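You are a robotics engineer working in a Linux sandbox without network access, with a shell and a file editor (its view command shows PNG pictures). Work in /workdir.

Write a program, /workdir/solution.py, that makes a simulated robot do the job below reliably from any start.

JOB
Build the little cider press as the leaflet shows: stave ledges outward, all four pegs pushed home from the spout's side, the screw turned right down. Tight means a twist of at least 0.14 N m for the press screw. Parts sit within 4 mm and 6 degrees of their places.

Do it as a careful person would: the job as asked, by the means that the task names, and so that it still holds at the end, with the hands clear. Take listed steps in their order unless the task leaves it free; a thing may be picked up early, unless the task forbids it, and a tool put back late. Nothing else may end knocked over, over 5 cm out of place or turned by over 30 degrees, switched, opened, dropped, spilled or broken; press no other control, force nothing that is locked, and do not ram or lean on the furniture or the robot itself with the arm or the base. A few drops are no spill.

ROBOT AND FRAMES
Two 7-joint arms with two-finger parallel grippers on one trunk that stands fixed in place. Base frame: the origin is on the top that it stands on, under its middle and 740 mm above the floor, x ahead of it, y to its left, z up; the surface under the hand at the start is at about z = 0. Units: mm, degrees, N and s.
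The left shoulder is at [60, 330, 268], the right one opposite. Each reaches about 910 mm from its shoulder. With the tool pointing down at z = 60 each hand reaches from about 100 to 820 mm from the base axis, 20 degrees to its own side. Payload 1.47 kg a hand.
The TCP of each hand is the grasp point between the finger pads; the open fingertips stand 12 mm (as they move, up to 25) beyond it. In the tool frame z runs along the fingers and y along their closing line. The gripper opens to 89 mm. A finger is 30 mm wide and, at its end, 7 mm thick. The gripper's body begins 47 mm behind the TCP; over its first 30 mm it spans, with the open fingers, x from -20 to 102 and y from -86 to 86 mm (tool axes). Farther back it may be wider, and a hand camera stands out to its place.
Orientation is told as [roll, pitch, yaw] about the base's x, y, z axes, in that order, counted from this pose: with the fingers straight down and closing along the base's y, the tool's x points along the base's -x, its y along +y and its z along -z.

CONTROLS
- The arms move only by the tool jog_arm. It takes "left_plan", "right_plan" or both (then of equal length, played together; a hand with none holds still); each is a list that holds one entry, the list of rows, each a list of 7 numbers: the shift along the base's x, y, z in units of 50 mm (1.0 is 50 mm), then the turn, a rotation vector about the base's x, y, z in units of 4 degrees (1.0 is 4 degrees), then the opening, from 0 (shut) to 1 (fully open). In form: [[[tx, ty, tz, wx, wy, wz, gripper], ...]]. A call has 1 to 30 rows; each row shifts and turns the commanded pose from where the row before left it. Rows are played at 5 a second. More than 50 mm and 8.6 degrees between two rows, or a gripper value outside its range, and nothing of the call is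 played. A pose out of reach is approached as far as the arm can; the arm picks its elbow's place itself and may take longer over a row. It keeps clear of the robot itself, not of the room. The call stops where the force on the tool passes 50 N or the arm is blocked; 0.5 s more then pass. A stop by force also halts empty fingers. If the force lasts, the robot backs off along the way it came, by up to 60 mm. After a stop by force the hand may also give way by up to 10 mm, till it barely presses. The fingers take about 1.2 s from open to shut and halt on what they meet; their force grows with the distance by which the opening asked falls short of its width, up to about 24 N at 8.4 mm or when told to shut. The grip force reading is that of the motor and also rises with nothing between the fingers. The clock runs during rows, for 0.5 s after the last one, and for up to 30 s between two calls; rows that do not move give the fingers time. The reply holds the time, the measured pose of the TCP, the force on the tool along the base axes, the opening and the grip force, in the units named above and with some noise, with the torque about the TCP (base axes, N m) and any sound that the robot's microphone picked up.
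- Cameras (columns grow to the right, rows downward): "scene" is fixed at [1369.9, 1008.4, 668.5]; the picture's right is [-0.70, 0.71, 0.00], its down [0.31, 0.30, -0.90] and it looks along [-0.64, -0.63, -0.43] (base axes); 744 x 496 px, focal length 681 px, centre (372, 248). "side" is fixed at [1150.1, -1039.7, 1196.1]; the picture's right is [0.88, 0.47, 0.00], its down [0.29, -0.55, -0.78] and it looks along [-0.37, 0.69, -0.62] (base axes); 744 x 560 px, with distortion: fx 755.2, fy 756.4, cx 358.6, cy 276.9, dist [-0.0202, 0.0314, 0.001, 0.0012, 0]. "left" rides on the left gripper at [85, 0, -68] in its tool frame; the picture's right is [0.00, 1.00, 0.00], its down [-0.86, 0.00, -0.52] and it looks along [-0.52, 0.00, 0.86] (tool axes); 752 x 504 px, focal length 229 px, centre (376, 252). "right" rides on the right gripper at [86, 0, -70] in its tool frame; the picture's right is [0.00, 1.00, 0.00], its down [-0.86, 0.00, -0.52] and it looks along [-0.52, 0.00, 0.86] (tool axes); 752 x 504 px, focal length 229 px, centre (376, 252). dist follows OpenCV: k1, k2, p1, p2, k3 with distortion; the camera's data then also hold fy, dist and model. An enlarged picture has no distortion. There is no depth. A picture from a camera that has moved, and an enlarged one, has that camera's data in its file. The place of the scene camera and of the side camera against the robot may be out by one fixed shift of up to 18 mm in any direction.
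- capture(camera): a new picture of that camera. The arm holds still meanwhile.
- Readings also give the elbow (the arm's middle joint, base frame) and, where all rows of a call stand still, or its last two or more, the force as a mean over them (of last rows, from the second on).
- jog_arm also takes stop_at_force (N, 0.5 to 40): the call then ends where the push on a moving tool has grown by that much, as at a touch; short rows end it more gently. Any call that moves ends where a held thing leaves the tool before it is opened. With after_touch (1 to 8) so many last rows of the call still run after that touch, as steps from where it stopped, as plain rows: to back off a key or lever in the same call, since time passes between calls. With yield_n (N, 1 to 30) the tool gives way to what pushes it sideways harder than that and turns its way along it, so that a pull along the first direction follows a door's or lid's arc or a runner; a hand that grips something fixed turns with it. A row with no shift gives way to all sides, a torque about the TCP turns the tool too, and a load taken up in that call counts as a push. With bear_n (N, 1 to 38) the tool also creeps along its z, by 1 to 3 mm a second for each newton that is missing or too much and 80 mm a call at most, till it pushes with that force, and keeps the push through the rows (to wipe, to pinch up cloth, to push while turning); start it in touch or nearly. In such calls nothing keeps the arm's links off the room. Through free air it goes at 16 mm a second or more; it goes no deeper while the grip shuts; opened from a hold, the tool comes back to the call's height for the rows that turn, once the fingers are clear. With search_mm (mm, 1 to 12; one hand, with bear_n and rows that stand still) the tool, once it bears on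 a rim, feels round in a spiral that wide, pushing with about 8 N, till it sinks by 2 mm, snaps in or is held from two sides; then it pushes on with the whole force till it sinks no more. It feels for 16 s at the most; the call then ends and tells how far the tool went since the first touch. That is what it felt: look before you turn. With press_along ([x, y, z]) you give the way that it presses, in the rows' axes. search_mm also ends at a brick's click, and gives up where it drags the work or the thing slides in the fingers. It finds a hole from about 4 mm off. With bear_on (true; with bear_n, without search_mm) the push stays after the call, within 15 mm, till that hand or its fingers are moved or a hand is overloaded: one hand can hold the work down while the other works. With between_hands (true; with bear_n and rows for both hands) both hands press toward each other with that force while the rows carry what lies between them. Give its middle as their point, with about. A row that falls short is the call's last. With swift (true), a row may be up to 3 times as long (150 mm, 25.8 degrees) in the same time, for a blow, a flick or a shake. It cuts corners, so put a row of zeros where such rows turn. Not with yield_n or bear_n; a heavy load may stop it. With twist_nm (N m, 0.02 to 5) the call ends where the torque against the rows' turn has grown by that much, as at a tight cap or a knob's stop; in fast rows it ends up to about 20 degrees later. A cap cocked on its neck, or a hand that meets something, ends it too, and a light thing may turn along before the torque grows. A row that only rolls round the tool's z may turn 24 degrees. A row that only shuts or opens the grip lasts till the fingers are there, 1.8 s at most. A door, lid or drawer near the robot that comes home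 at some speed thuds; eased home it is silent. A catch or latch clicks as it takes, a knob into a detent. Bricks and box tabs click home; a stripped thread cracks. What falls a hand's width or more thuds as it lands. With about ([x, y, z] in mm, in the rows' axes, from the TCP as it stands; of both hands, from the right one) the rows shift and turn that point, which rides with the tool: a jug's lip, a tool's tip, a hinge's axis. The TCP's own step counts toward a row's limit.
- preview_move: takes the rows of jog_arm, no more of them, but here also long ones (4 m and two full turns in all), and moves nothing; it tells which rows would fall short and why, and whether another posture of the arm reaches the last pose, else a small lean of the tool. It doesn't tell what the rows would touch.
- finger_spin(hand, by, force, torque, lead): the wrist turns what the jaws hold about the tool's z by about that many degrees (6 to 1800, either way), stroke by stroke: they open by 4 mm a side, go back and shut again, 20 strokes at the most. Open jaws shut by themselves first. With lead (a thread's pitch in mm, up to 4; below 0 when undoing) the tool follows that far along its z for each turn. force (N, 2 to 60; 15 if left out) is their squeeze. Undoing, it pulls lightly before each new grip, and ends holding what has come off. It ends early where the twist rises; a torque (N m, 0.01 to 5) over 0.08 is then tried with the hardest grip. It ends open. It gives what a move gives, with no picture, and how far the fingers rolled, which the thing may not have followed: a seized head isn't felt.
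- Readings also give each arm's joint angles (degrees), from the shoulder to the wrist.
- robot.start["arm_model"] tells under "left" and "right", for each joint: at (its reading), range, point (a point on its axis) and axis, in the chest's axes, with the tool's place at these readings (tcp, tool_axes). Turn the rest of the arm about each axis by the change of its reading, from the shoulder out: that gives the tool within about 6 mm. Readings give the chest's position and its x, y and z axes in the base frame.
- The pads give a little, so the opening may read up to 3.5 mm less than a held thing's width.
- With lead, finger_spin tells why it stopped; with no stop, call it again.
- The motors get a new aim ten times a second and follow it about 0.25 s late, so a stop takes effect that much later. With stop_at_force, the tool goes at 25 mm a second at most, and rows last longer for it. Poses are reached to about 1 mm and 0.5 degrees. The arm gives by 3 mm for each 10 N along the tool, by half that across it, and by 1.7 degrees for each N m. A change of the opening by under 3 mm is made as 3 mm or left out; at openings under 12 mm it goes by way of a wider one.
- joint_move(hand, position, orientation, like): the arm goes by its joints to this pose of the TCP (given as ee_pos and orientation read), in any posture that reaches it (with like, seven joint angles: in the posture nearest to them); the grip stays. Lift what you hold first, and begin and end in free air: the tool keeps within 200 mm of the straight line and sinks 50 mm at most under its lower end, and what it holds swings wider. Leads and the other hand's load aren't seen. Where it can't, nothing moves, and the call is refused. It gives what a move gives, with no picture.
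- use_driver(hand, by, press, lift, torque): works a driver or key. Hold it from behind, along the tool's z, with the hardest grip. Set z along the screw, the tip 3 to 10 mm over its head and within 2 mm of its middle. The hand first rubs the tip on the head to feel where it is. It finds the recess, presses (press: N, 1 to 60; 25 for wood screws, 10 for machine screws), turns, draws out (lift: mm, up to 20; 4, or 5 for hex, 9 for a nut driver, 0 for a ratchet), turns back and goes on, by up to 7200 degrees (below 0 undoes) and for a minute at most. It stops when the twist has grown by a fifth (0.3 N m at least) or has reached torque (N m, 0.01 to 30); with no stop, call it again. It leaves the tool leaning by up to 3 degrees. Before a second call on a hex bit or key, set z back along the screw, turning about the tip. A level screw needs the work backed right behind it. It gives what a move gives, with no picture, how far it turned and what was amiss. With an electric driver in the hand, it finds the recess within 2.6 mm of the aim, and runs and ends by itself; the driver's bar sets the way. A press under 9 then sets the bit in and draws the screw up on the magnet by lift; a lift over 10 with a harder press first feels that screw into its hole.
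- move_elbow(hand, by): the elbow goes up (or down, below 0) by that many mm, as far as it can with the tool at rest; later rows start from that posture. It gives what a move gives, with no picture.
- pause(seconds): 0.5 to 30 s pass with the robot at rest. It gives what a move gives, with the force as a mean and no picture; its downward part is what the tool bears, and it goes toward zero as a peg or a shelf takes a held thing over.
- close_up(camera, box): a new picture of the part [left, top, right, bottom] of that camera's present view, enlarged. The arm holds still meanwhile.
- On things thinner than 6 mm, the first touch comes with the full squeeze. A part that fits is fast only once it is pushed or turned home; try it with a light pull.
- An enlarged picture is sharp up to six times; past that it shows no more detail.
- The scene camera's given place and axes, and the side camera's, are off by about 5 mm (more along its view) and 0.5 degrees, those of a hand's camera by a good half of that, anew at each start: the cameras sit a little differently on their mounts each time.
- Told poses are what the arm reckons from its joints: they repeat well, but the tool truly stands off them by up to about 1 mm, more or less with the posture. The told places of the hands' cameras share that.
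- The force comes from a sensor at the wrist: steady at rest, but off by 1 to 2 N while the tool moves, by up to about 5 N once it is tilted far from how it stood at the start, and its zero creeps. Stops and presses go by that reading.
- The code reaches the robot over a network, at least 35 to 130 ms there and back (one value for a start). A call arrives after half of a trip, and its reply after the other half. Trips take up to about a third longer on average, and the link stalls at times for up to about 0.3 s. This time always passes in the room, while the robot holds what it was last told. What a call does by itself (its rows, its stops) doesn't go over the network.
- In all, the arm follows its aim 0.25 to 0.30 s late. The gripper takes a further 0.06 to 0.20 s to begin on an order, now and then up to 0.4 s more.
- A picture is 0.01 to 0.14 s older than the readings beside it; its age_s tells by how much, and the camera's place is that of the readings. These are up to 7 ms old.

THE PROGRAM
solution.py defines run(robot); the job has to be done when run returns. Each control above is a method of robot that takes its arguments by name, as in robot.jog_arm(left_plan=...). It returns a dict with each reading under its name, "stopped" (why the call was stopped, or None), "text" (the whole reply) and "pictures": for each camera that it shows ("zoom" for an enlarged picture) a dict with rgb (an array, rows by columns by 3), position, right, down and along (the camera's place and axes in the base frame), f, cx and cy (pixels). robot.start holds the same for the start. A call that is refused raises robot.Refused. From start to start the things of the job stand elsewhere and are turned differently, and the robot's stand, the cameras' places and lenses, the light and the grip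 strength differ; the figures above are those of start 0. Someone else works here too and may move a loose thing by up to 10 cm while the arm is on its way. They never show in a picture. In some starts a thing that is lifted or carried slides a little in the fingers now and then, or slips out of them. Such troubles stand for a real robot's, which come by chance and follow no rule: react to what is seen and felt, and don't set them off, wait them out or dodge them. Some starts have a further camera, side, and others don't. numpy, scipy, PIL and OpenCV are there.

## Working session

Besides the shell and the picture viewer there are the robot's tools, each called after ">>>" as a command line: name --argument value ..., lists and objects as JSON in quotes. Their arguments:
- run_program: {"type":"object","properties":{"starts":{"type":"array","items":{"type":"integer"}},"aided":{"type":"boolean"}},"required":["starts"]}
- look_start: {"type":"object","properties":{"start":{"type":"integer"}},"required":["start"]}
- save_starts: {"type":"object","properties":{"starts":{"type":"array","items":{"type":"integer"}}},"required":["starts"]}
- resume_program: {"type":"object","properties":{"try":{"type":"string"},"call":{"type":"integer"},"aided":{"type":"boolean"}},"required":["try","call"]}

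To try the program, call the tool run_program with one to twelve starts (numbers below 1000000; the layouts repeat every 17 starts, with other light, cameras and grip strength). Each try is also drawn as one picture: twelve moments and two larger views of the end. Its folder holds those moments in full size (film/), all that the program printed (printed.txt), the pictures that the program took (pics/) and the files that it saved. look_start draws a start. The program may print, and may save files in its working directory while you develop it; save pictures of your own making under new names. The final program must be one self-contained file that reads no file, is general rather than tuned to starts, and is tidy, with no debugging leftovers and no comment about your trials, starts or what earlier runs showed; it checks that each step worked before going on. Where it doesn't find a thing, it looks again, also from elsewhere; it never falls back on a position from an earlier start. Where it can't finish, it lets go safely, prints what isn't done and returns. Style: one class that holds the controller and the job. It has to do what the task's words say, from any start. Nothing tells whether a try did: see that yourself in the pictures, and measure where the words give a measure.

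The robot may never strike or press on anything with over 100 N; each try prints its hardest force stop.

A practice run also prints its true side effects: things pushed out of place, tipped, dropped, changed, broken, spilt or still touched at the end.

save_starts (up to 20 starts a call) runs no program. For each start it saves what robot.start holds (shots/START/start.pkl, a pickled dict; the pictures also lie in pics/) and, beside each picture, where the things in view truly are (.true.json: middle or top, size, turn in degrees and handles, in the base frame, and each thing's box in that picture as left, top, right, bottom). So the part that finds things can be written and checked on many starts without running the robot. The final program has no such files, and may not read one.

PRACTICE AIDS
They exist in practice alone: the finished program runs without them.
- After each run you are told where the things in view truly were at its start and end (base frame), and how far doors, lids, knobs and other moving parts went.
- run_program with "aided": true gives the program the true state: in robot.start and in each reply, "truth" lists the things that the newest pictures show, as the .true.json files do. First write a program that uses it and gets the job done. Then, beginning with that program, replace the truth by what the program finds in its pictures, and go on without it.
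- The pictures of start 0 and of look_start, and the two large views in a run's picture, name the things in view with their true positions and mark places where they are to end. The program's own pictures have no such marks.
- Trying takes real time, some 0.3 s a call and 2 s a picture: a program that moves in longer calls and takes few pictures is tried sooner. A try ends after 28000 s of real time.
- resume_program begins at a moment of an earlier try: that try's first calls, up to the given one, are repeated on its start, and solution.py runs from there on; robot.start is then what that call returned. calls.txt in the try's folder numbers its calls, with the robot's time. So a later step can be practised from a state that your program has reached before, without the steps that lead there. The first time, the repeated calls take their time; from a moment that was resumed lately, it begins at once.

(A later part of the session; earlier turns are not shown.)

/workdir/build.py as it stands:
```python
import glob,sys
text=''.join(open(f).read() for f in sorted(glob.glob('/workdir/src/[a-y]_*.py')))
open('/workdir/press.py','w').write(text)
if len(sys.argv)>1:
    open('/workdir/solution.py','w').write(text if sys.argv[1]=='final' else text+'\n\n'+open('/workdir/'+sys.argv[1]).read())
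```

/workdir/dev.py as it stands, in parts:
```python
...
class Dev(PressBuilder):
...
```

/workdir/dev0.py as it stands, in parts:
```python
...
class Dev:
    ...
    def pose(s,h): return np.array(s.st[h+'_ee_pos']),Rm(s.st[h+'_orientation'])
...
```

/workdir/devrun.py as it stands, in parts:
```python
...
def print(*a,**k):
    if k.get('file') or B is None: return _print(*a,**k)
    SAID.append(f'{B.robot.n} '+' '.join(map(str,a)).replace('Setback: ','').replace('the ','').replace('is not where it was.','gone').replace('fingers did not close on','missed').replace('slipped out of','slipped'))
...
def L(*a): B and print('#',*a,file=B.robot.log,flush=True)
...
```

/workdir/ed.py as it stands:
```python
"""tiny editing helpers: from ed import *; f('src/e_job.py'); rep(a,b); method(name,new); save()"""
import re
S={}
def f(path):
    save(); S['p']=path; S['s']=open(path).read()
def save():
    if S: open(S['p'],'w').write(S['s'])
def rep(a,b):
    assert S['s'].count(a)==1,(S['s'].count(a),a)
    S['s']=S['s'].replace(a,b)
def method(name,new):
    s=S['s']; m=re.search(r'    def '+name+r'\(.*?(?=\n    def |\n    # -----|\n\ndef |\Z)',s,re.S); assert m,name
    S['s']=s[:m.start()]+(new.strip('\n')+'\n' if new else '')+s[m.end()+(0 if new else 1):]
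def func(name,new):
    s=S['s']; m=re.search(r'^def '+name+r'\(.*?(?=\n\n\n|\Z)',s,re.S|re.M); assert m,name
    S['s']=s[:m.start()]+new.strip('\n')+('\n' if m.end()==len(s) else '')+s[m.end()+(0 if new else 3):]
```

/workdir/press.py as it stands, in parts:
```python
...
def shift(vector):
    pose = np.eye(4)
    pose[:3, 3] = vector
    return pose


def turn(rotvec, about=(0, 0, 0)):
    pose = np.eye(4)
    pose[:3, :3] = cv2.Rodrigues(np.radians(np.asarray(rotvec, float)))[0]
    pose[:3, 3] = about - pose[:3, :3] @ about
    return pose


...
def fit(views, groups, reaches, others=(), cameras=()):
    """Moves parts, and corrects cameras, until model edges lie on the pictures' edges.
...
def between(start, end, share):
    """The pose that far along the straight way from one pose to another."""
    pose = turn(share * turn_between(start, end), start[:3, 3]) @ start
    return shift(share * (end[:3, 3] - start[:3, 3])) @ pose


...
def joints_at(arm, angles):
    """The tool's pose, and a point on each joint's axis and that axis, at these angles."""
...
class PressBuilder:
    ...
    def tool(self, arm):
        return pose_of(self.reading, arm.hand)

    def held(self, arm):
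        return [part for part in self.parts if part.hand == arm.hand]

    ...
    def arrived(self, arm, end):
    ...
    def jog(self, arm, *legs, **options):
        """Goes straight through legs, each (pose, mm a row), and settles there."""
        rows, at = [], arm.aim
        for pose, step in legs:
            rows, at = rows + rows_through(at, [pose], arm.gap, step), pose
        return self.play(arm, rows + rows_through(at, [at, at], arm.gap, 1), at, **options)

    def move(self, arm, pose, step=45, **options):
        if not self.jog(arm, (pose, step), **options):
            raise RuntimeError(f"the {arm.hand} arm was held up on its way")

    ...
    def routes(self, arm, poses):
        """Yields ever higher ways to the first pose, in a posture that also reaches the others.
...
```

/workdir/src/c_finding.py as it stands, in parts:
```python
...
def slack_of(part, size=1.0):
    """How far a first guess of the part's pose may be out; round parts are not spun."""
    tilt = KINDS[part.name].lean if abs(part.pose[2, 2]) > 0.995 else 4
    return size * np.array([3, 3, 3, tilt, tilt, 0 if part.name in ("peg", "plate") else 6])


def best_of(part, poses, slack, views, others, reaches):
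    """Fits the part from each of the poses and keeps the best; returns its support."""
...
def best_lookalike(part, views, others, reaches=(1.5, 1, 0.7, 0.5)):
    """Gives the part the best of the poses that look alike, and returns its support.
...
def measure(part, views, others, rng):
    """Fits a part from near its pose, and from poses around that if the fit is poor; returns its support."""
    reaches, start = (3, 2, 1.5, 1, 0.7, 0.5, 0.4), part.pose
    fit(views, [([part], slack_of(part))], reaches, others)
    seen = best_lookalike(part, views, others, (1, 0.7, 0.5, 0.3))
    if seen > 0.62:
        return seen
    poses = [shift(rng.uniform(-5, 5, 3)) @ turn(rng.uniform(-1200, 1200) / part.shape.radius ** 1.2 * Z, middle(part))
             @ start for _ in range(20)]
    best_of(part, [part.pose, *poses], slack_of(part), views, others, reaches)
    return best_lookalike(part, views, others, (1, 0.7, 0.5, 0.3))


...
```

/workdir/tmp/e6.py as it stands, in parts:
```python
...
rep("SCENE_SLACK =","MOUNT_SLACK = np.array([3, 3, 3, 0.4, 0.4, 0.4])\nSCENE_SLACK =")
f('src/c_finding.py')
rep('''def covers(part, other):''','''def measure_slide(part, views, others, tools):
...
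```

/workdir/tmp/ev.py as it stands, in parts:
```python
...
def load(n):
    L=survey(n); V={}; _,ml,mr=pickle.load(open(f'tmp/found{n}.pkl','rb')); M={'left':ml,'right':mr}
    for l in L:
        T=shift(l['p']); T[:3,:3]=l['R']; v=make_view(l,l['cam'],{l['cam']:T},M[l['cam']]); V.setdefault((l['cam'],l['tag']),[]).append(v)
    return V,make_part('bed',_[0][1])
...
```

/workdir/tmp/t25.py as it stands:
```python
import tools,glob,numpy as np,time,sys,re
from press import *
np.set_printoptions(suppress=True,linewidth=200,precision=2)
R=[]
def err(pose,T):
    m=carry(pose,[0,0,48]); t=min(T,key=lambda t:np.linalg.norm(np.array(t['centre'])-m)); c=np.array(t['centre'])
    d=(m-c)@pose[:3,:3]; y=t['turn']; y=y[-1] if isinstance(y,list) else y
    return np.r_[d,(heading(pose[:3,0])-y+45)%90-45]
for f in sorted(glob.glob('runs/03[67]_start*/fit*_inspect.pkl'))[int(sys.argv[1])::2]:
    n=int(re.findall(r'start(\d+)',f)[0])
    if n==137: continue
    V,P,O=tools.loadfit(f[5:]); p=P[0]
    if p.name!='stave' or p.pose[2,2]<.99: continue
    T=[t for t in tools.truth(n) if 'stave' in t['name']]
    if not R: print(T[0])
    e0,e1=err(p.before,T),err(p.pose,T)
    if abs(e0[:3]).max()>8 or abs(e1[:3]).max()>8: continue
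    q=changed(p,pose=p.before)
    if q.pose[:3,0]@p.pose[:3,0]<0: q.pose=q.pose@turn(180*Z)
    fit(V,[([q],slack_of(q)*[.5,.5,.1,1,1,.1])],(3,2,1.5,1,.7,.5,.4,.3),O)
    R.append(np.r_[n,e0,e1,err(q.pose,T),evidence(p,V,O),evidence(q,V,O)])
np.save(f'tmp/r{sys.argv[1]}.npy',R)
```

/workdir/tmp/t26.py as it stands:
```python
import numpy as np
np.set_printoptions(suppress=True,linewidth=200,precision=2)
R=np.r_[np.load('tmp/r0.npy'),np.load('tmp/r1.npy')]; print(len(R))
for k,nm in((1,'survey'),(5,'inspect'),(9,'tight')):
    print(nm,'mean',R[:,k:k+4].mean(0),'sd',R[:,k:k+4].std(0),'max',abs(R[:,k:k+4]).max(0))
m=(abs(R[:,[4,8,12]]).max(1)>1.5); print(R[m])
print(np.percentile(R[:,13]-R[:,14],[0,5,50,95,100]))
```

```bash
cd /workdir; sed -i "s/t\['turn'\]/t['yaw']/; s/    if not R: print(T\[0\])//" tmp/t25.py; ./p tmp/t25.py 0 & ./p tmp/t25.py 1; wait; ./p tmp/t26.py | head -40
```

```text
182
survey mean [0.15 0.06 1.46 0.15] sd [0.72 0.59 1.22 1.15] max [2.18 1.58 7.28 5.49]
inspect mean [-0.08  0.09  0.82 -0.63] sd [0.67 0.68 0.66 0.88] max [2.79 1.89 3.42 3.48]
tight mean [-0.13  0.06  1.44 -0.01] sd [0.66 0.7  1.21 1.02] max [2.4  1.93 7.25 5.18]
[[121.     0.94   0.01   1.74   1.75   1.34   0.05   0.23  -1.03   1.02  -0.14   1.79   0.97 154.25 135.5 ]
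 [122.     0.51  -0.88   2.02   1.53  -0.29   0.51   1.4    0.16  -0.09   0.33   1.99   1.15 141.39 141.02]
 [122.     0.98   0.08   0.03   3.12   0.69  -0.22   0.37  -1.34   0.01  -0.52   0.1    2.68 149.15 114.73]
 [123.     0.35   1.32   2.13   1.01  -0.54   0.45   0.68  -1.85  -0.95   0.28   2.07   0.47 158.28 138.93]
 [123.    -0.32   0.73   1.69  -0.53  -0.61   0.29   0.62  -2.01  -0.78   0.19   1.7   -0.89 150.55 144.11]
 [126.    -1.08   0.26   2.8   -1.54  -0.14   1.67   0.88   0.39  -0.43   1.35   2.74  -1.09 132.7  122.99]
 [126.    -1.46   0.57  -5.21   3.77  -0.34   1.15   0.29  -0.47  -0.04   1.36  -5.21   3.52 141.48  82.57]
 [126.     0.89   0.59   1.77   2.22   0.26   0.32   0.66  -0.96  -0.27  -0.     1.75   1.91 146.17 117.1 ]
 [127.    -0.17   0.04   1.1    2.89  -0.2   -1.13   0.37  -1.31  -0.59  -1.26   1.11   2.27 147.64 121.11]
 [128.     0.16   0.49   1.66  -0.38   0.72   1.01   0.5   -1.56   0.61   0.93   1.63  -0.8  146.69 141.69]
 [133.     0.89  -0.46   1.76  -0.75   0.84  -0.48   0.66  -1.52   0.76  -0.52   1.71  -1.08 143.19 143.18]
 [133.     0.19   0.03   0.55   1.62  -0.03   0.2   -0.49  -1.19  -0.36   0.02   0.55   0.91 167.95 149.07]
 [134.    -0.79   0.55   1.58  -2.26  -0.14   1.17   1.49  -0.41  -0.38   1.34   1.61  -1.66 135.44 124.87]
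 [134.    -0.32   0.63   1.34  -2.12   0.58   1.24   1.88  -0.11   0.35   1.41   1.36  -1.21 158.2  150.31]
 [134.    -0.18   0.23   1.57  -1.95   0.35   1.45   0.76  -0.52   0.15   1.38   1.49  -1.41 138.13 137.1 ]
 [135.    -0.23   0.88   0.71  -0.96   0.01   0.6    2.16  -1.81  -0.     0.62   0.79  -1.55 144.75 137.73]
 [136.    -0.94  -0.17   1.98  -1.57  -0.65   0.46   0.47  -0.61  -0.73   0.4    1.98  -1.11 142.82 137.01]
 [136.     0.41  -0.2    1.11  -0.02  -0.53   1.02   3.34  -3.48   0.3    0.02   1.07   0.17 122.71 130.53]
 [136.    -0.25   1.39   5.22  -3.    -1.15  -0.52   2.93  -1.19  -0.8   -0.18   5.25  -2.85 121.99  97.59]
 [141.    -0.45  -1.16   1.23  -0.71   0.18  -1.04   0.42  -2.33  -0.21  -1.16   1.19  -0.85 140.59 137.07]
 [141.     0.01  -1.33   1.41  -0.05   0.15  -1.29   0.35  -1.58  -0.02  -1.4    1.43  -0.65 147.6  143.36]
 [148.     0.58   0.33   2.61   1.85  -0.39   0.54   0.11   0.74  -0.26   0.64   2.57   1.41 143.5  125.04]
 [148.     1.03   0.21   2.61   0.52   0.33  -0.31   0.23  -1.66  -0.03  -0.43   2.59   0.08 145.21 127.71]
 [149.     0.81  -0.07   2.23   0.55   0.12  -0.02   0.4   -1.96  -0.37  -0.24   2.21   0.49 138.8  114.37]
 [149.     0.81  -0.29   1.22   1.51   1.12   0.19   0.72  -1.71   0.69  -0.14   1.24   0.77 150.67 132.67]
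 [150.     1.24  -0.49   1.55  -0.57   0.55  -1.22   0.34  -1.51   0.44  -1.26   1.48  -1.01 161.49 161.48]
 [150.     0.46  -0.62   2.49  -0.92   0.57  -1.89   0.75  -1.73   0.43  -1.93   2.45  -1.03 153.48 147.29]
 [152.    -0.97   0.05   1.68  -0.8   -0.26  -0.05   0.55  -1.72  -0.39  -0.12   1.64  -1.1  160.64 157.74]
 [152.    -0.34   0.24   0.48  -0.73  -2.15  -0.5    0.01  -1.67  -2.21  -0.49   0.44  -1.29 154.62 155.  ]
 [152.    -1.72   0.87   0.81   4.54  -2.79  -0.24   0.8   -1.36  -2.36   0.18   0.82   4.45 154.7   87.92]
 [121.    -1.08  -0.01  -4.37   2.11   0.2    0.42   0.05   0.13  -0.05   0.4   -4.32   2.12 148.14  95.16]
 [121.     0.03  -0.05   1.31   1.69   0.63   0.26   1.63   1.34   0.69   0.2    1.3    1.64 135.17 134.3 ]
 [121.     0.21  -0.16   0.88   2.11   0.08   0.05   0.5   -0.5    0.49   0.25   0.85   1.53 160.29 145.61]
 [122.    -0.84  -0.12   0.78   1.74  -0.01   0.13   0.74  -0.73   0.27   0.25   0.81   0.87 134.19 122.32]
 [122.     0.94   0.44   1.29   1.63   1.     0.8    0.73  -0.61   1.37   0.87   1.25   1.   130.4  119.11]
 [123.     0.46   0.61   2.38  -0.82  -0.46   0.45   1.11  -1.56  -0.31   0.61   2.4   -0.81 135.4  129.12]
```

```bash
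cd /workdir; cat > tmp/e1.py <<'E'
from ed import *
f('src/c_finding.py')
rep("""    fit(views, [([part], slack_of(part))], reaches, others)
    seen = best_lookalike(part, views, others, (1, 0.7, 0.5, 0.3))
""","""    fit(views, [([part], slack_of(part))], reaches, others)
    best_of(part, [part.pose, start], slack_of(part) * [0.5, 0.5, 0.1, 1, 1, 0.1], views, others, reaches)
    seen = best_lookalike(part, views, others, (1, 0.7, 0.5, 0.3))
""")
save()
E
./p tmp/e1.py; ./p build.py
./p - <<'E'
s=open('tmp/t25.py').read()
s=s.replace("""    if q.pose[:3,0]@p.pose[:3,0]<0: q.pose=q.pose@turn(180*Z)
    fit(V,[([q],slack_of(q)*[.5,.5,.1,1,1,.1])],(3,2,1.5,1,.7,.5,.4,.3),O)
""","""    measure(q,V,O,np.random.default_rng(0))
""")
open('tmp/t25.py','w').write(s)
E
./p tmp/t25.py 0 & ./p tmp/t25.py 1; wait; sed -i 's/R\[:,\[4,8,12\]\]).max(1)>1.5/R[:,[8,12]]).max(1)>2.0/' tmp/t26.py; ./p tmp/t26.py | head -20
```

```text
182
survey mean [0.15 0.06 1.46 0.15] sd [0.72 0.59 1.22 1.15] max [2.18 1.58 7.28 5.49]
inspect mean [-0.08  0.09  0.82 -0.63] sd [0.67 0.68 0.66 0.88] max [2.79 1.89 3.42 3.48]
tight mean [-0.07  0.08  0.82 -0.63] sd [0.67 0.67 0.82 0.82] max [2.79 1.88 8.63 2.3 ]
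[[123.    -0.32   0.73   1.69  -0.53  -0.61   0.29   0.62  -2.01  -0.6    0.29   0.59  -2.   150.55 151.89]
 [136.     0.41  -0.2    1.11  -0.02  -0.53   1.02   3.34  -3.48   0.42  -0.12   0.84   0.77 122.71 131.37]
 [141.    -0.45  -1.16   1.23  -0.71   0.18  -1.04   0.42  -2.33   0.21  -1.02   0.48  -2.22 140.59 142.9 ]
 [123.    -0.6    0.17   2.55  -0.32  -0.8   -0.58   0.79  -2.1   -0.78  -0.58   0.77  -2.16 148.03 148.9 ]
 [134.    -0.14   0.67   1.3   -0.61  -0.1    0.17   0.89  -2.32  -0.1    0.17   0.93  -2.3  139.46 139.93]
 [136.     0.28   0.38   1.38   0.05  -0.58   1.03   3.42  -3.33   0.13   0.26   1.14  -0.32 115.18 120.81]
 [141.    -0.06  -1.2    0.56  -1.16   0.34  -0.36   0.48  -2.03   0.35  -0.36   0.48  -2.06 158.36 158.69]]
[-15.58  -4.13  -0.38   0.61   6.7 ]
```

```bash
cd /workdir; ./p - <<'E'
import numpy as np
np.set_printoptions(suppress=True,linewidth=200,precision=2)
R=np.r_[np.load('tmp/r0.npy'),np.load('tmp/r1.npy')]
print(R[abs(R[:,11])>2.3])
E
```

```text
[[126.    -1.04   0.94   7.28   0.15   0.4    1.58   1.22   1.32  -0.19   1.21   8.63  -1.12 108.88 102.18]
 [129.    -0.54  -1.18   1.22   0.17  -1.6   -0.14   2.49  -0.13  -1.64  -0.17   2.41   0.08 139.99 138.03]
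 [136.    -0.25   1.39   5.22  -3.    -1.15  -0.52   2.93  -1.19  -1.16  -0.52   2.88  -1.19 121.99 122.32]
 [147.     0.61  -0.14   0.74  -0.1   -1.    -0.82   2.73   0.93  -1.    -0.82   2.71   0.95 148.89 148.88]]
```

```bash
cd /workdir; cat > tmp/e1.py <<'E'
from ed import *
f('src/c_finding.py')
rep("""    fit(views, [([part], slack_of(part))], reaches, others)
    best_of(part, [part.pose, start]""","""    best_of(part, [shift(z * Z) @ start for z in (0, -4, -8, 4)], slack_of(part), views, others, reaches)
    best_of(part, [part.pose, start]""")
save()
E
./p tmp/e1.py; ./p build.py; ./p tmp/t25.py 0 & ./p tmp/t25.py 1; wait; ./p tmp/t26.py | head -3
cat > devx.py <<'E'
# forced drops for practising recovery
_sw=Dev.swing
def swing(s,arm,poses,**k):
    H=s.held(arm)
    if not hasattr(s,'plan'):
        seed=int(os.getcwd().rsplit('start',1)[1].split('_')[0].strip('/')); r=np.random.default_rng(seed); s.drng=r
        s.plan={('stave',int(r.integers(0,10))),('peg',int(r.integers(0,4)))}|{(str(n),int(r.integers(0,2)) if n=='upright' else 0) for n in r.choice(['hoop','plate','upright','upright','beam','screw'],2,replace=False)}
        L('drop plan',s.plan)
    key=H and (H[0].name,sum(p.name==H[0].name and p.seat is not None for p in s.parts))
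    if H and key in s.plan:
        s.plan.discard(key); routes=[]
        for route in s.routes(arm,poses):
            routes.append(route)
            if route[0]>18: break
        room,up,over,angles=max(routes,key=lambda r:r[0],default=(0,None,None,None))
        if room>=4:
            u=s.drng.uniform(-.3,1)
            if u<0: s.move(arm,between(arm.aim,up,-u/.3))
            else:
                s.move(arm,up); n=max(1,int(u*24)); s.jog(arm,*((joints_at(arm,a)[0],30) for a in angles[1:n+1]))
            print('DROP',key[0],s.tool(arm)[:3,3].round())
            g=s.reading[arm.hand+'_finger_gap']; P={arm.hand+'_plan':[[[0]*6+[min(1,(g+12)/89)]]*6]}
            s.robot.jog_arm(**P); s.reading=s.robot.jog_arm(**{arm.hand+'_plan':[[[0]*7]*8]}); s.arrived(arm,arm.aim)
    return _sw(s,arm,poses,**k)
Dev.swing=swing
E
echo '{"calls":1900,"setbacks":10}' > cfg.json; ./p build.py dev.py
```

```text
182
survey mean [0.15 0.06 1.46 0.15] sd [0.72 0.59 1.22 1.15] max [2.18 1.58 7.28 5.49]
inspect mean [-0.08  0.09  0.82 -0.63] sd [0.67 0.68 0.66 0.88] max [2.79 1.89 3.42 3.48]
```

>>> run_program --starts '[153,154,155,156,157,158,159,160,161,162]'

```text
start 153: the program ran to its end; ended at 1076 s after 589 calls; force stops 0; side effects: none; picture: runs/038_start153/film.png
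truly, at the start (base frame, mm): press bed middle [486.0, 190.0, 36.0], turned 101.0 degrees; basket stave middle [603.0, -235.0, 58.0], turned -2.0 degrees; basket stave middle [606.0, -185.0, 58.0], turned -2.0 degrees; basket stave middle [608.0, -135.0, 58.0], turned -2.0 degrees; basket stave middle [610.0, -85.0, 58.0], turned -2.0 degrees; basket stave middle [612.0, -35.0, 58.0], turned -2.0 degrees; basket stave middle [531.0, -232.0, 58.0], turned -2.0 degrees; basket stave middle [534.0, -182.0, 58.0], turned -2.0 degrees; basket stave middle [536.0, -132.0, 58.0], turned -2.0 degrees; basket stave middle [538.0, -82.0, 58.0], turned -2.0 degrees; basket stave middle [540.0, -32.0, 58.0], turned -2.0 degrees; iron hoop middle [425.0, -182.0, 18.0], turned 88.0 degrees; pressing plate middle [447.0, 497.0, 62.0], turned -97.0 degrees; oak upright middle [292.0, 432.0, 101.0], turned 50.0 degrees; oak upright middle [327.0, 529.0, 101.0], turned 159.0 degrees; dark peg middle [666.0, 362.0, 6.0], turned -127.0 degrees
truly, at the end (base frame, mm): press bed middle [486.0, 190.0, 36.0], turned 101.0 degrees; basket stave middle [423.0, 194.0, 102.0], turned 173.0 degrees; basket stave middle [452.0, 142.0, 102.0], turned -115.0 degrees; basket stave middle [484.0, 137.0, 102.0], turned -79.0 degrees; basket stave middle [437.0, 224.0, 102.0], turned 137.0 degrees; basket stave middle [519.0, 213.0, 102.0], turned 28.0 degrees; basket stave middle [429.0, 163.0, 102.0], turned -151.0 degrees; basket stave middle [512.0, 152.0, 102.0], turned -43.0 degrees; basket stave middle [511.0, 186.0, 82.0], turned 50.0 degrees; basket stave middle [465.0, 239.0, 102.0], turned 101.0 degrees; basket stave middle [496.0, 235.0, 102.0], turned 65.0 degrees; iron hoop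 middle [425.0, -182.0, 18.0], turned 88.0 degrees; pressing plate middle [447.0, 497.0, 62.0], turned -97.0 degrees; oak upright middle [292.0, 432.0, 101.0], turned 50.0 degrees; oak upright middle [327.0, 529.0, 101.0], turned 159.0 degrees; dark peg middle [666.0, 362.0, 6.0], turned -127.0 degrees
274 DROP stave [548. 148. 255.]; 276 stave slipped left hand.; 346 stave did not go into its place.; 395 stave did not go into its place.; 414 stave gone; 441 stave gone; 571 a stave was not found.; 587 stave gone; 589 Not done: staves, hoop, pressing plate, uprights, lower pegs, crossbeam, upper pegs, screw.
placed 9 real 3180

start 154: the program ran to its end; ended at 2493 s after 1278 calls; force stops 0; side effects: none; picture: runs/038_start154/film.png
truly, at the start (base frame, mm): press bed middle [448.0, 190.0, 36.0], turned 81.0 degrees; basket stave middle [619.0, -222.0, 58.0], turned 3.0 degrees; basket stave middle [617.0, -172.0, 58.0], turned 3.0 degrees; basket stave middle [614.0, -122.0, 58.0], turned 3.0 degrees; basket stave middle [611.0, -72.0, 58.0], turned 3.0 degrees; basket stave middle [609.0, -22.0, 58.0], turned 3.0 degrees; basket stave middle [548.0, -226.0, 58.0], turned 3.0 degrees; basket stave middle [545.0, -176.0, 58.0], turned 3.0 degrees; basket stave middle [542.0, -126.0, 58.0], turned 3.0 degrees; basket stave middle [539.0, -76.0, 58.0], turned 3.0 degrees; basket stave middle [537.0, -26.0, 58.0], turned 3.0 degrees; iron hoop middle [423.0, -203.0, 18.0], turned -94.0 degrees; pressing plate middle [452.0, 464.0, 62.0], turned -112.0 degrees; oak upright middle [300.0, 421.0, 101.0], turned 74.0 degrees; oak upright middle [297.0, 515.0, 101.0], turned 150.0 degrees; dark peg middle [583.0, 395.0, 22.0], turned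 90.0 degrees
truly, at the end (base frame, mm): press bed middle [448.0, 190.0, 36.0], turned 81.0 degrees; basket stave middle [390.0, 216.0, 102.0], turned 153.0 degrees; basket stave middle [399.0, 156.0, 102.0], turned -135.0 degrees; basket stave middle [445.0, 243.0, 102.0], turned 81.0 degrees; basket stave middle [428.0, 141.0, 102.0], turned -99.0 degrees; basket stave middle [413.0, 238.0, 102.0], turned 117.0 degrees; basket stave middle [460.0, 146.0, 102.0], turned -63.0 degrees; basket stave middle [385.0, 184.0, 102.0], turned -171.0 degrees; basket stave middle [483.0, 169.0, 102.0], turned -27.0 degrees; basket stave middle [473.0, 229.0, 102.0], turned 44.0 degrees; basket stave middle [487.0, 200.0, 102.0], turned 9.0 degrees; iron hoop middle [436.0, 191.0, 142.0], turned 81.0 degrees; pressing plate middle [436.0, 191.0, 120.0], turned -150.0 degrees; oak upright middle [386.0, 416.0, 54.0], turned 90.0 degrees; oak upright middle [418.0, 76.0, 123.0], turned 81.0 degrees; dark peg middle [583.0, 395.0, 22.0], turned 90.0 degrees
id not go into its place.; 985 upright did not go into its place.; 1002 upright did not go into its place.; 1019 upright did not go into its place.; 1188 upright did not go into its place.; 1217 upright did not go into its place.; 1235 upright did not go into its place.; 1253 upright did not go into its place.; 1271 upright did not go into its place.; 1277 Not done: uprights, lower pegs, crossbeam, upper pegs, screw.
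placed 13 real 4097

start 155: the program ran to its end; ended at 1757 s after 951 calls; force stops 0; side effects: none; picture: runs/038_start155/film.png
truly, at the start (base frame, mm): press bed middle [507.0, 182.0, 36.0], turned 85.0 degrees; basket stave middle [602.0, -241.0, 58.0], turned -4.0 degrees; basket stave middle [606.0, -191.0, 58.0], turned -4.0 degrees; basket stave middle [609.0, -141.0, 58.0], turned -4.0 degrees; basket stave middle [612.0, -91.0, 58.0], turned -4.0 degrees; basket stave middle [616.0, -41.0, 58.0], turned -4.0 degrees; basket stave middle [531.0, -236.0, 58.0], turned -4.0 degrees; basket stave middle [534.0, -186.0, 58.0], turned -4.0 degrees; basket stave middle [537.0, -136.0, 58.0], turned -4.0 degrees; basket stave middle [540.0, -86.0, 58.0], turned -4.0 degrees; basket stave middle [544.0, -36.0, 58.0], turned -4.0 degrees; iron hoop middle [426.0, -184.0, 18.0], turned 86.0 degrees; pressing plate middle [473.0, 468.0, 62.0], turned 1.0 degrees; oak upright middle [312.0, 432.0, 101.0], turned 179.0 degrees; oak upright middle [311.0, 520.0, 101.0], turned -130.0 degrees; dark peg middle [599.0, 419.0, 22.0], turned 92.0 degrees
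truly, at the end (base frame, mm): press bed middle [507.0, 182.0, 36.0], turned 85.0 degrees; basket stave middle [448.0, 203.0, 102.0], turned 157.0 degrees; basket stave middle [546.0, 194.0, 102.0], turned 13.0 degrees; basket stave middle [445.0, 171.0, 102.0], turned -167.0 degrees; basket stave middle [491.0, 131.0, 102.0], turned -95.0 degrees; basket stave middle [500.0, 234.0, 102.0], turned 85.0 degrees; basket stave middle [462.0, 143.0, 102.0], turned -131.0 degrees; basket stave middle [523.0, 138.0, 102.0], turned -59.0 degrees; basket stave middle [544.0, 163.0, 102.0], turned -23.0 degrees; basket stave middle [529.0, 222.0, 102.0], turned 49.0 degrees; basket stave middle [469.0, 227.0, 102.0], turned 121.0 degrees; iron hoop middle [496.0, 182.0, 142.0], turned 85.0 degrees; pressing plate middle [495.0, 182.0, 120.0], turned 2.0 degrees; oak upright middle [506.0, 300.0, 123.0], turned -95.0 degrees; oak upright middle [486.0, 65.0, 123.0], turned 85.0 degrees; dark peg middle [514.0, 299.0, 210.0], turned 85.0 degrees
152 DROP stave [564. -15. 247.]; 154 stave slipped right hand.; 626 DROP peg [635. 494. 120.]; 628 peg slipped left hand.; 685 DROP beam [620. 350. 295.]; 687 beam slipped left hand.; 803 DROP screw [424. -54. 182.]; 805 screw slipped left hand.; 950 The press is built.
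placed 20 real 3457

start 156: the program ran to its end; ended at 1830 s after 1015 calls; force stops 0; side effects: none; picture: runs/038_start156/film.png
truly, at the start (base frame, mm): press bed middle [493.0, 204.0, 36.0], turned 173.0 degrees; basket stave middle [626.0, -186.0, 58.0], turned 7.0 degrees; basket stave middle [620.0, -137.0, 58.0], turned 7.0 degrees; basket stave middle [614.0, -87.0, 58.0], turned 7.0 degrees; basket stave middle [608.0, -38.0, 58.0], turned 7.0 degrees; basket stave middle [602.0, 12.0, 58.0], turned 7.0 degrees; basket stave middle [555.0, -195.0, 58.0], turned 7.0 degrees; basket stave middle [549.0, -146.0, 58.0], turned 7.0 degrees; basket stave middle [542.0, -96.0, 58.0], turned 7.0 degrees; basket stave middle [536.0, -46.0, 58.0], turned 7.0 degrees; basket stave middle [530.0, 3.0, 58.0], turned 7.0 degrees; iron hoop middle [442.0, -164.0, 18.0], turned 97.0 degrees; pressing plate middle [474.0, 428.0, 62.0], turned 77.0 degrees; oak upright middle [387.0, 408.0, 112.0], turned 93.0 degrees; oak upright middle [285.0, 444.0, 101.0], turned -134.0 degrees; dark peg middle [631.0, 382.0, 15.0], turned -24.0 degrees
truly, at the end (base frame, mm): press bed middle [493.0, 204.0, 36.0], turned 173.0 degrees; basket stave middle [440.0, 200.0, 102.0], turned 173.0 degrees; basket stave middle [469.0, 146.0, 102.0], turned -116.0 degrees; basket stave middle [501.0, 142.0, 102.0], turned -79.0 degrees; basket stave middle [514.0, 240.0, 102.0], turned 65.0 degrees; basket stave middle [537.0, 218.0, 102.0], turned 29.0 degrees; basket stave middle [447.0, 168.0, 102.0], turned -151.0 degrees; basket stave middle [543.0, 187.0, 102.0], turned -7.0 degrees; basket stave middle [530.0, 157.0, 102.0], turned -43.0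 degrees; basket stave middle [482.0, 244.0, 102.0], turned 101.0 degrees; basket stave middle [454.0, 228.0, 102.0], turned 137.0 degrees; iron hoop middle [493.0, 193.0, 142.0], turned -7.0 degrees; pressing plate middle [491.0, 193.0, 120.0], turned 98.0 degrees; oak upright middle [608.0, 178.0, 123.0], turned 173.0 degrees; oak upright middle [374.0, 207.0, 123.0], turned 173.0 degrees; dark peg middle [609.0, 185.0, 210.0], turned -7.0 degrees
DROP hoop [ 373. -162.  272.]; 465 hoop slipped left hand.; 605 DROP peg [647. 403. 122.]; 607 peg slipped left hand.; 619 peg cannot be gripped.; 630 peg cannot be gripped.; 641 peg cannot be gripped.; 652 peg cannot be gripped.; 801 peg cannot be gripped.; 817 peg gone; 840 peg cannot be gripped.; 867 peg gone; 948 peg cannot be gripped.; 1001 peg gone; 1013 peg cannot be gripped.; 1015 Not done: upper pegs, screw.
placed 18 real 3697

start 157: the program ran to its end; ended at 2960 s after 1552 calls; force stops 0; side effects: none; picture: runs/038_start157/film.png
truly, at the start (base frame, mm): press bed middle [463.0, 197.0, 36.0], turned 85.0 degrees; basket stave middle [615.0, -243.0, 58.0], turned -4.0 degrees; basket stave middle [619.0, -193.0, 58.0], turned -4.0 degrees; basket stave middle [623.0, -143.0, 58.0], turned -4.0 degrees; basket stave middle [627.0, -93.0, 58.0], turned -4.0 degrees; basket stave middle [631.0, -43.0, 58.0], turned -4.0 degrees; basket stave middle [543.0, -237.0, 58.0], turned -4.0 degrees; basket stave middle [547.0, -187.0, 58.0], turned -4.0 degrees; basket stave middle [551.0, -138.0, 58.0], turned -4.0 degrees; basket stave middle [555.0, -88.0, 58.0], turned -4.0 degrees; basket stave middle [559.0, -38.0, 58.0], turned -4.0 degrees; iron hoop middle [426.0, -205.0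, 18.0], turned 67.0 degrees; pressing plate middle [469.0, 455.0, 62.0], turned 81.0 degrees; oak upright middle [313.0, 339.0, 101.0], turned 95.0 degrees; oak upright middle [454.0, 524.0, 44.0], turned -53.0 degrees; dark peg middle [678.0, 414.0, 6.0], turned 168.0 degrees
truly, at the end (base frame, mm): press bed middle [463.0, 197.0, 36.0], turned 85.0 degrees; basket stave middle [404.0, 218.0, 102.0], turned 157.0 degrees; basket stave middle [417.0, 159.0, 102.0], turned -131.0 degrees; basket stave middle [401.0, 186.0, 102.0], turned -167.0 degrees; basket stave middle [447.0, 147.0, 102.0], turned -95.0 degrees; basket stave middle [499.0, 178.0, 102.0], turned -23.0 degrees; basket stave middle [478.0, 154.0, 102.0], turned -59.0 degrees; basket stave middle [456.0, 250.0, 102.0], turned 85.0 degrees; basket stave middle [486.0, 237.0, 102.0], turned 49.0 degrees; basket stave middle [502.0, 210.0, 102.0], turned 13.0 degrees; basket stave middle [425.0, 242.0, 102.0], turned 121.0 degrees; iron hoop middle [453.0, 198.0, 142.0], turned -95.0 degrees; pressing plate middle [453.0, 198.0, 120.0], turned 85.0 degrees; oak upright middle [441.0, 81.0, 123.0], turned -95.0 degrees; oak upright middle [462.0, 316.0, 123.0], turned -95.0 degrees; dark peg middle [469.0, 315.0, 34.0], turned -95.0 degrees
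8. 121.]; 1165 peg slipped left hand.; 1186 missed peg.; 1186 peg cannot be gripped.; 1206 missed peg.; 1206 peg cannot be gripped.; 1222 peg cannot be gripped.; 1253 missed peg.; 1319 DROP beam [597. 257. 304.]; 1321 beam slipped left hand.; 1358 peg cannot be gripped.; 1402 peg cannot be gripped.; 1413 peg cannot be gripped.; 1451 peg gone; 1506 peg gone; 1550 a peg was not found.; 1552 Not done: upper pegs, screw.
placed 17 real 4674

start 158: the program ran to its end; ended at 1173 s after 690 calls; force stops 0; side effects: none; picture: runs/038_start158/film.png
truly, at the start (base frame, mm): press bed middle [465.0, 195.0, 36.0], turned 85.0 degrees; basket stave middle [603.0, -246.0, 58.0], turned -6.0 degrees; basket stave middle [609.0, -196.0, 58.0], turned -6.0 degrees; basket stave middle [614.0, -147.0, 58.0], turned -6.0 degrees; basket stave middle [620.0, -97.0, 58.0], turned -6.0 degrees; basket stave middle [626.0, -47.0, 58.0], turned -6.0 degrees; basket stave middle [531.0, -238.0, 58.0], turned -6.0 degrees; basket stave middle [537.0, -188.0, 58.0], turned -6.0 degrees; basket stave middle [543.0, -138.0, 58.0], turned -6.0 degrees; basket stave middle [548.0, -89.0, 58.0], turned -6.0 degrees; basket stave middle [554.0, -39.0, 58.0], turned -6.0 degrees; iron hoop middle [429.0, -181.0, 18.0], turned 84.0 degrees; pressing plate middle [480.0, 474.0, 62.0], turned -17.0 degrees; oak upright middle [297.0, 519.0, 101.0], turned -86.0 degrees; oak upright middle [329.0, 414.0, 101.0], turned -48.0 degrees; dark peg middle [680.0, 399.0, 6.0], turned -111.0 degrees
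truly, at the end (base frame, mm): press bed middle [465.0, 195.0, 36.0], turned 85.0 degrees; basket stave middle [407.0, 216.0, 102.0], turned 158.0 degrees; basket stave middle [421.0, 159.0, 102.0], turned -131.0 degrees; basket stave middle [406.0, 186.0, 102.0], turned -167.0 degrees; basket stave middle [448.0, 146.0, 102.0], turned -95.0 degrees; basket stave middle [498.0, 177.0, 102.0], turned -23.0 degrees; basket stave middle [478.0, 154.0, 102.0], turned -59.0 degrees; basket stave middle [427.0, 238.0, 102.0], turned 121.0 degrees; basket stave middle [485.0, 232.0, 102.0], turned 49.0 degrees; basket stave middle [504.0, 207.0, 102.0], turned 13.0 degrees; basket stave middle [457.0, 244.0, 102.0], turned 85.0 degrees; iron hoop middle [443.0, 192.0, 131.0], turned -93.0 degrees; pressing plate middle [454.0, 195.0, 120.0], turned 117.0 degrees; oak upright middle [442.0, 78.0, 123.0], turned -95.0 degrees; oak upright middle [464.0, 313.0, 123.0], turned -96.0 degrees; dark peg middle [680.0, 399.0, 6.0], turned -111.0 degrees
224 DROP stave [529. -35. 276.]; 226 stave slipped right hand.; 420 DROP hoop [477.  68. 276.]; 422 hoop slipped right hand.; 630 DROP beam [357. 214. 342.]; 632 beam slipped left hand.; 644 beam cannot be gripped.; 655 beam cannot be gripped.; 666 beam cannot be gripped.; 677 beam cannot be gripped.; 688 beam cannot be gripped.; 690 Not done: crossbeam, upper pegs, screw.
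placed 16 real 2394

start 159: the program ran to its end; ended at 925 s after 531 calls; force stops 0; side effects: none; picture: runs/038_start159/film.png
truly, at the start (base frame, mm): press bed middle [475.0, 188.0, 36.0], turned 90.0 degrees; basket stave middle [615.0, -228.0, 58.0], turned 5.0 degrees; basket stave middle [611.0, -178.0, 58.0], turned 5.0 degrees; basket stave middle [607.0, -128.0, 58.0], turned 5.0 degrees; basket stave middle [603.0, -78.0, 58.0], turned 5.0 degrees; basket stave middle [599.0, -28.0, 58.0], turned 5.0 degrees; basket stave middle [543.0, -234.0, 58.0], turned 5.0 degrees; basket stave middle [539.0, -184.0, 58.0], turned 5.0 degrees; basket stave middle [535.0, -134.0, 58.0], turned 5.0 degrees; basket stave middle [531.0, -84.0, 58.0], turned 5.0 degrees; basket stave middle [527.0, -34.0, 58.0], turned 5.0 degrees; iron hoop middle [432.0, -197.0, 18.0], turned 95.0 degrees; pressing plate middle [482.0, 456.0, 62.0], turned 88.0 degrees; oak upright middle [415.0, 367.0, 24.0], turned -77.0 degrees; oak upright middle [289.0, 389.0, 101.0], turned 138.0 degrees; dark peg middle [579.0, 393.0, 22.0], turned 88.0 degrees
truly, at the end (base frame, mm): press bed middle [475.0, 188.0, 36.0], turned 90.0 degrees; basket stave middle [414.0, 204.0, 102.0], turned 162.0 degrees; basket stave middle [433.0, 145.0, 102.0], turned -126.0 degrees; basket stave middle [414.0, 172.0, 102.0], turned -162.0 degrees; basket stave middle [513.0, 171.0, 102.0], turned -18.0 degrees; basket stave middle [494.0, 230.0, 102.0], turned 55.0 degrees; basket stave middle [494.0, 146.0, 102.0], turned -54.0 degrees; basket stave middle [464.0, 136.0, 102.0], turned -90.0 degrees; basket stave middle [433.0, 229.0, 102.0], turned 126.0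 degrees; basket stave middle [470.0, 198.0, 74.0], turned -41.0 degrees; basket stave middle [640.0, 250.0, 48.0], turned 135.0 degrees; iron hoop middle [432.0, -197.0, 18.0], turned 95.0 degrees; pressing plate middle [482.0, 456.0, 62.0], turned 88.0 degrees; oak upright middle [415.0, 367.0, 24.0], turned -77.0 degrees; oak upright middle [289.0, 389.0, 101.0], turned 138.0 degrees; dark peg middle [579.0, 393.0, 22.0], turned 88.0 degrees
321 DROP stave [517. 193. 272.]; 323 stave slipped left hand.; 335 stave cannot be gripped.; 357 stave cannot be gripped.; 379 stave cannot be gripped.; 390 stave cannot be gripped.; 495 stave did not go into its place.; 519 stave did not go into its place.; 531 Not done: staves, hoop, pressing plate, uprights, lower pegs, crossbeam, upper pegs, screw.
placed 8 real 2433

start 160: the program ran to its end; ended at 1363 s after 784 calls; force stops 0; side effects: fp platen on the floor; fp peg0 on the floor; picture: runs/038_start160/film.png
truly, at the start (base frame, mm): press bed middle [445.0, 173.0, 36.0], turned 90.0 degrees; basket stave middle [609.0, -244.0, 58.0], turned -5.0 degrees; basket stave middle [613.0, -194.0, 58.0], turned -5.0 degrees; basket stave middle [617.0, -144.0, 58.0], turned -5.0 degrees; basket stave middle [621.0, -95.0, 58.0], turned -5.0 degrees; basket stave middle [625.0, -45.0, 58.0], turned -5.0 degrees; basket stave middle [537.0, -238.0, 58.0], turned -5.0 degrees; basket stave middle [541.0, -188.0, 58.0], turned -5.0 degrees; basket stave middle [545.0, -138.0, 58.0], turned -5.0 degrees; basket stave middle [549.0, -89.0, 58.0], turned -5.0 degrees; basket stave middle [553.0, -39.0, 58.0], turned -5.0 degrees; iron hoop middle [433.0, -184.0, 18.0], turned 85.0 degrees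; pressing plate middle [474.0, 499.0, 62.0], turned -18.0 degrees; oak upright middle [324.0, 421.0, 101.0], turned -128.0 degrees; oak upright middle [291.0, 531.0, 101.0], turned -54.0 degrees; dark peg middle [679.0, 389.0, 10.0], turned -87.0 degrees
truly, at the end (base frame, mm): press bed middle [445.0, 173.0, 36.0], turned 90.0 degrees; basket stave middle [464.0, 216.0, 102.0], turned 54.0 degrees; basket stave middle [384.0, 189.0, 102.0], turned 162.0 degrees; basket stave middle [464.0, 132.0, 102.0], turned -54.0 degrees; basket stave middle [433.0, 121.0, 102.0], turned -90.0 degrees; basket stave middle [483.0, 158.0, 102.0], turned -18.0 degrees; basket stave middle [403.0, 131.0, 102.0], turned -126.0 degrees; basket stave middle [384.0, 157.0, 102.0], turned -162.0 degrees; basket stave middle [482.0, 189.0, 102.0], turned 18.0 degrees; basket stave middle [433.0, 226.0, 102.0], turned 90.0 degrees; basket stave middle [403.0, 215.0, 102.0], turned 126.0 degrees; iron hoop middle [434.0, 173.0, 142.0], turned -90.0 degrees; pressing plate middle [856.0, 343.0, -688.0], turned -170.0 degrees; oak upright middle [324.0, 421.0, 101.0], turned -128.0 degrees; oak upright middle [291.0, 531.0, 101.0], turned -54.0 degrees; dark peg middle [958.0, 600.0, -733.0], turned -148.0 degrees
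127 DROP stave [548.  -7. 247.]; 129 stave slipped right hand.; 488 DROP plate [486. 328. 300.]; 490 plate slipped left hand.; 651 a plate was not found.; 782 a plate was not found.; 784 Not done: pressing plate, uprights, lower pegs, crossbeam, upper pegs, screw.
placed 11 real 2994

start 161: the program ran to its end; ended at 1409 s after 822 calls; force stops 0; side effects: none; picture: runs/038_start161/film.png
truly, at the start (base frame, mm): press bed middle [487.0, 198.0, 36.0], turned 89.0 degrees; basket stave middle [611.0, -234.0, 58.0], turned -1.0 degrees; basket stave middle [612.0, -184.0, 58.0], turned -1.0 degrees; basket stave middle [613.0, -134.0, 58.0], turned -1.0 degrees; basket stave middle [614.0, -84.0, 58.0], turned -1.0 degrees; basket stave middle [614.0, -34.0, 58.0], turned -1.0 degrees; basket stave middle [539.0, -233.0, 58.0], turned -1.0 degrees; basket stave middle [540.0, -183.0, 58.0], turned -1.0 degrees; basket stave middle [541.0, -133.0, 58.0], turned -1.0 degrees; basket stave middle [542.0, -83.0, 58.0], turned -1.0 degrees; basket stave middle [542.0, -33.0, 58.0], turned -1.0 degrees; iron hoop middle [432.0, -186.0, 18.0], turned 89.0 degrees; pressing plate middle [485.0, 455.0, 62.0], turned 90.0 degrees; oak upright middle [328.0, 560.0, 101.0], turned 134.0 degrees; oak upright middle [439.0, 563.0, 25.0], turned -113.0 degrees; dark peg middle [583.0, 395.0, 22.0], turned 90.0 degrees
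truly, at the end (base frame, mm): press bed middle [487.0, 198.0, 36.0], turned 89.0 degrees; basket stave middle [426.0, 215.0, 102.0], turned 162.0 degrees; basket stave middle [444.0, 157.0, 102.0], turned -127.0 degrees; basket stave middle [475.0, 146.0, 102.0], turned -91.0 degrees; basket stave middle [525.0, 213.0, 102.0], turned 17.0 degrees; basket stave middle [524.0, 181.0, 102.0], turned -19.0 degrees; basket stave middle [426.0, 183.0, 102.0], turned -163.0 degrees; basket stave middle [505.0, 156.0, 102.0], turned -55.0 degrees; basket stave middle [476.0, 250.0, 102.0], turned 89.0 degrees; basket stave middle [506.0, 239.0, 102.0], turned 53.0 degrees; basket stave middle [446.0, 241.0, 102.0], turned 125.0 degrees; iron hoop middle [476.0, 198.0, 142.0], turned -91.0 degrees; pressing plate middle [476.0, 197.0, 120.0], turned 43.0 degrees; oak upright middle [473.0, 80.0, 123.0], turned 89.0 degrees; oak upright middle [477.0, 316.0, 123.0], turned 89.0 degrees; dark peg middle [584.0, 396.0, 22.0], turned 89.0 degrees
s place.; 528 DROP upright [468. 385. 396.]; 530 upright slipped left hand.; 637 DROP peg [623. 478.  97.]; 639 peg slipped left hand.; 664 DROP beam [664. 345. 119.]; 666 beam slipped left hand.; 736 peg did not go into its place.; 773 peg is not home.; 782 peg is not home.; 791 peg is not home.; 800 peg is not home.; 809 peg is not home.; 818 peg is not home.; 821 Not done: lower pegs, crossbeam, upper pegs, screw.
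placed 16 real 2406

start 162: the program ran to its end; ended at 1767 s after 983 calls; force stops 0; side effects: none; picture: runs/038_start162/film.png
truly, at the start (base frame, mm): press bed middle [498.0, 198.0, 36.0], turned 90.0 degrees; basket stave middle [618.0, -243.0, 58.0], turned 5.0 degrees; basket stave middle [614.0, -193.0, 58.0], turned 5.0 degrees; basket stave middle [609.0, -144.0, 58.0], turned 5.0 degrees; basket stave middle [605.0, -94.0, 58.0], turned 5.0 degrees; basket stave middle [601.0, -44.0, 58.0], turned 5.0 degrees; basket stave middle [546.0, -249.0, 58.0], turned 5.0 degrees; basket stave middle [542.0, -200.0, 58.0], turned 5.0 degrees; basket stave middle [538.0, -150.0, 58.0], turned 5.0 degrees; basket stave middle [533.0, -100.0, 58.0], turned 5.0 degrees; basket stave middle [529.0, -50.0, 58.0], turned 5.0 degrees; iron hoop middle [435.0, -214.0, 18.0], turned 95.0 degrees; pressing plate middle [499.0, 463.0, 62.0], turned 90.0 degrees; oak upright middle [342.0, 384.0, 21.0], turned -153.0 degrees; oak upright middle [303.0, 525.0, 101.0], turned 101.0 degrees; dark peg middle [629.0, 380.0, 15.0], turned -143.0 degrees
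truly, at the end (base frame, mm): press bed middle [498.0, 198.0, 36.0], turned 90.0 degrees; basket stave middle [438.0, 214.0, 102.0], turned 162.0 degrees; basket stave middle [456.0, 156.0, 102.0], turned -126.0 degrees; basket stave middle [487.0, 146.0, 102.0], turned -90.0 degrees; basket stave middle [517.0, 240.0, 102.0], turned 54.0 degrees; basket stave middle [487.0, 249.0, 102.0], turned 90.0 degrees; basket stave middle [438.0, 182.0, 102.0], turned -162.0 degrees; basket stave middle [517.0, 156.0, 102.0], turned -54.0 degrees; basket stave middle [537.0, 213.0, 102.0], turned 18.0 degrees; basket stave middle [536.0, 181.0, 102.0], turned -18.0 degrees; basket stave middle [457.0, 240.0, 102.0], turned 126.0 degrees; iron hoop middle [488.0, 197.0, 142.0], turned 90.0 degrees; pressing plate middle [488.0, 197.0, 120.0], turned -146.0 degrees; oak upright middle [487.0, 315.0, 123.0], turned -90.0 degrees; oak upright middle [487.0, 79.0, 123.0], turned 90.0 degrees; dark peg middle [495.0, 315.0, 210.0], turned -90.0 degrees
342 DROP stave [584. 143. 259.]; 344 stave slipped left hand.; 545 DROP plate [498. 463. 268.]; 547 plate slipped left hand.; 650 DROP peg [571. 624. 118.]; 652 peg slipped left hand.; 744 DROP beam [515. 578. 189.]; 746 beam slipped left hand.; 983 The press is built.
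placed 20 real 3596
```

```bash
cd /workdir; grep -c leant runs/038*/log.txt | tr '\n' ' '; cat > lh <<'E'
#!/bin/bash
# ./lh RUN FROMCALL TOCALL [width]: only the '#' lines
awk -v a=$2 -v b=$3 '/^[0-9]/{n=$1} /^#/{if(n>=a&&n<=b&&$0!~/#state|fit guide|fit held|^#  stave|fit sits|fingers/)print n,$0}' /workdir/runs/$1/log.txt | cut -c1-${4:-170}
E
chmod +x lh; ./lh 038_start153 270 450 | head -50
```

```text
runs/038_start153/log.txt:0 runs/038_start154/log.txt:0 runs/038_start155/log.txt:0 runs/038_start156/log.txt:0 runs/038_start157/log.txt:0 runs/038_start158/log.txt:0 runs/038_start159/log.txt:0 runs/038_start160/log.txt:4 runs/038_start161/log.txt:0 runs/038_start162/log.txt:0 272 # put stave left cost 3.5 [8]
276 # EXC the stave slipped out of the left hand
287 # 288 survey_again [548. 148. 255.] new [('stave', ([298.0, 258.8, 2.8], [173.1, 84.1, -96.7]), np.float64(0.49))] missing {} 58
287 # inspect stave ([611.7, -35.2, 11.9], [-2.1, 0.3, 0.2]) left grip ([0.0, 0.0, 91.0], [90.0, 0.0, 180.0]) 11
292 #  fit inspect stave [ 1.02 -0.14 -1.48 -0.22 -0.33  0.13] s0.63/0.67
298 # put stave left cost 0.5 [8]
307 #  enter True [-0.03  0.49  0.35 -0.06 -0.26 -0.1 ]
309 #  sits True short -0.1
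309 # inspect stave ([538.0, -82.1, 12.4], [-2.9, -0.1, 0.1]) left grip ([0.0, 0.0, 91.0], [90.0, 0.0, 180.0]) 11
315 #  fit inspect stave [ 0.3   0.43 -0.89 -0.07  0.06  0.99] s0.56/0.68
321 # put stave left cost 1.0 [7]
345 # 346 survey_again [526. 181.  54.] new [] missing {} 24
345 # EXC the stave did not go into its place
345 # put stave left cost 2.4 [0]
355 #  enter True [-0.59 -0.05  0.83 -0.25  0.02  0.25]
357 #  sits True short 0.4
357 # inspect stave ([540.4, -33.2, 11.7], [-2.4, 0.0, -0.0]) left grip ([0.0, 0.0, 91.0], [-90.0, 0.0, 180.0]) 11
364 #  fit inspect stave [ 0.21  0.86 -1.55  0.08 -0.15 -1.51] s0.64/0.64
370 # put stave left cost 1.0 [7]
394 # 395 survey_again [526. 181.  54.] new [] missing {} 30
394 # EXC the stave did not go into its place
394 # put stave left cost 1.6 [9]
404 #  enter True [ 0.06  0.39  0.43  0.11 -0.06 -0.05]
406 #  sits True short 0.3
406 # 408 aside stave
406 # inspect stave ([298.3, 258.5, 2.4], [153.1, 86.3, -116.2]) left grip ([-26.9, 0.0, 62.0], [180.0, -90.0, 0.0]) 27
413 #  fit inspect stave [ -3.88   0.48  96.39 179.45   2.18   3.14] s0.50/0.39
413 # EXC the stave is not where it was
424 # 425 survey_again [298. 210.   3.] new [] missing {'stave': 1} 58
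435 # 436 survey_again [330. 230.   0.] new [('stave', ([323.2, -108.7, 2.5], [-166.4, 85.6, 106.7]), np.float64(0.44))] missing {} 64
435 # 436 aside stave
435 # inspect stave ([323.2, -108.7, 2.5], [-166.4, 85.6, 106.7]) left grip ([-26.9, 0.0, 62.0], [0.0, 90.0, 0.0]) 27
440 #  fit inspect stave [-4.37 -0.38  3.12 -0.91 -3.    1.17] s0.54/0.47
440 # EXC the stave is not where it was
```

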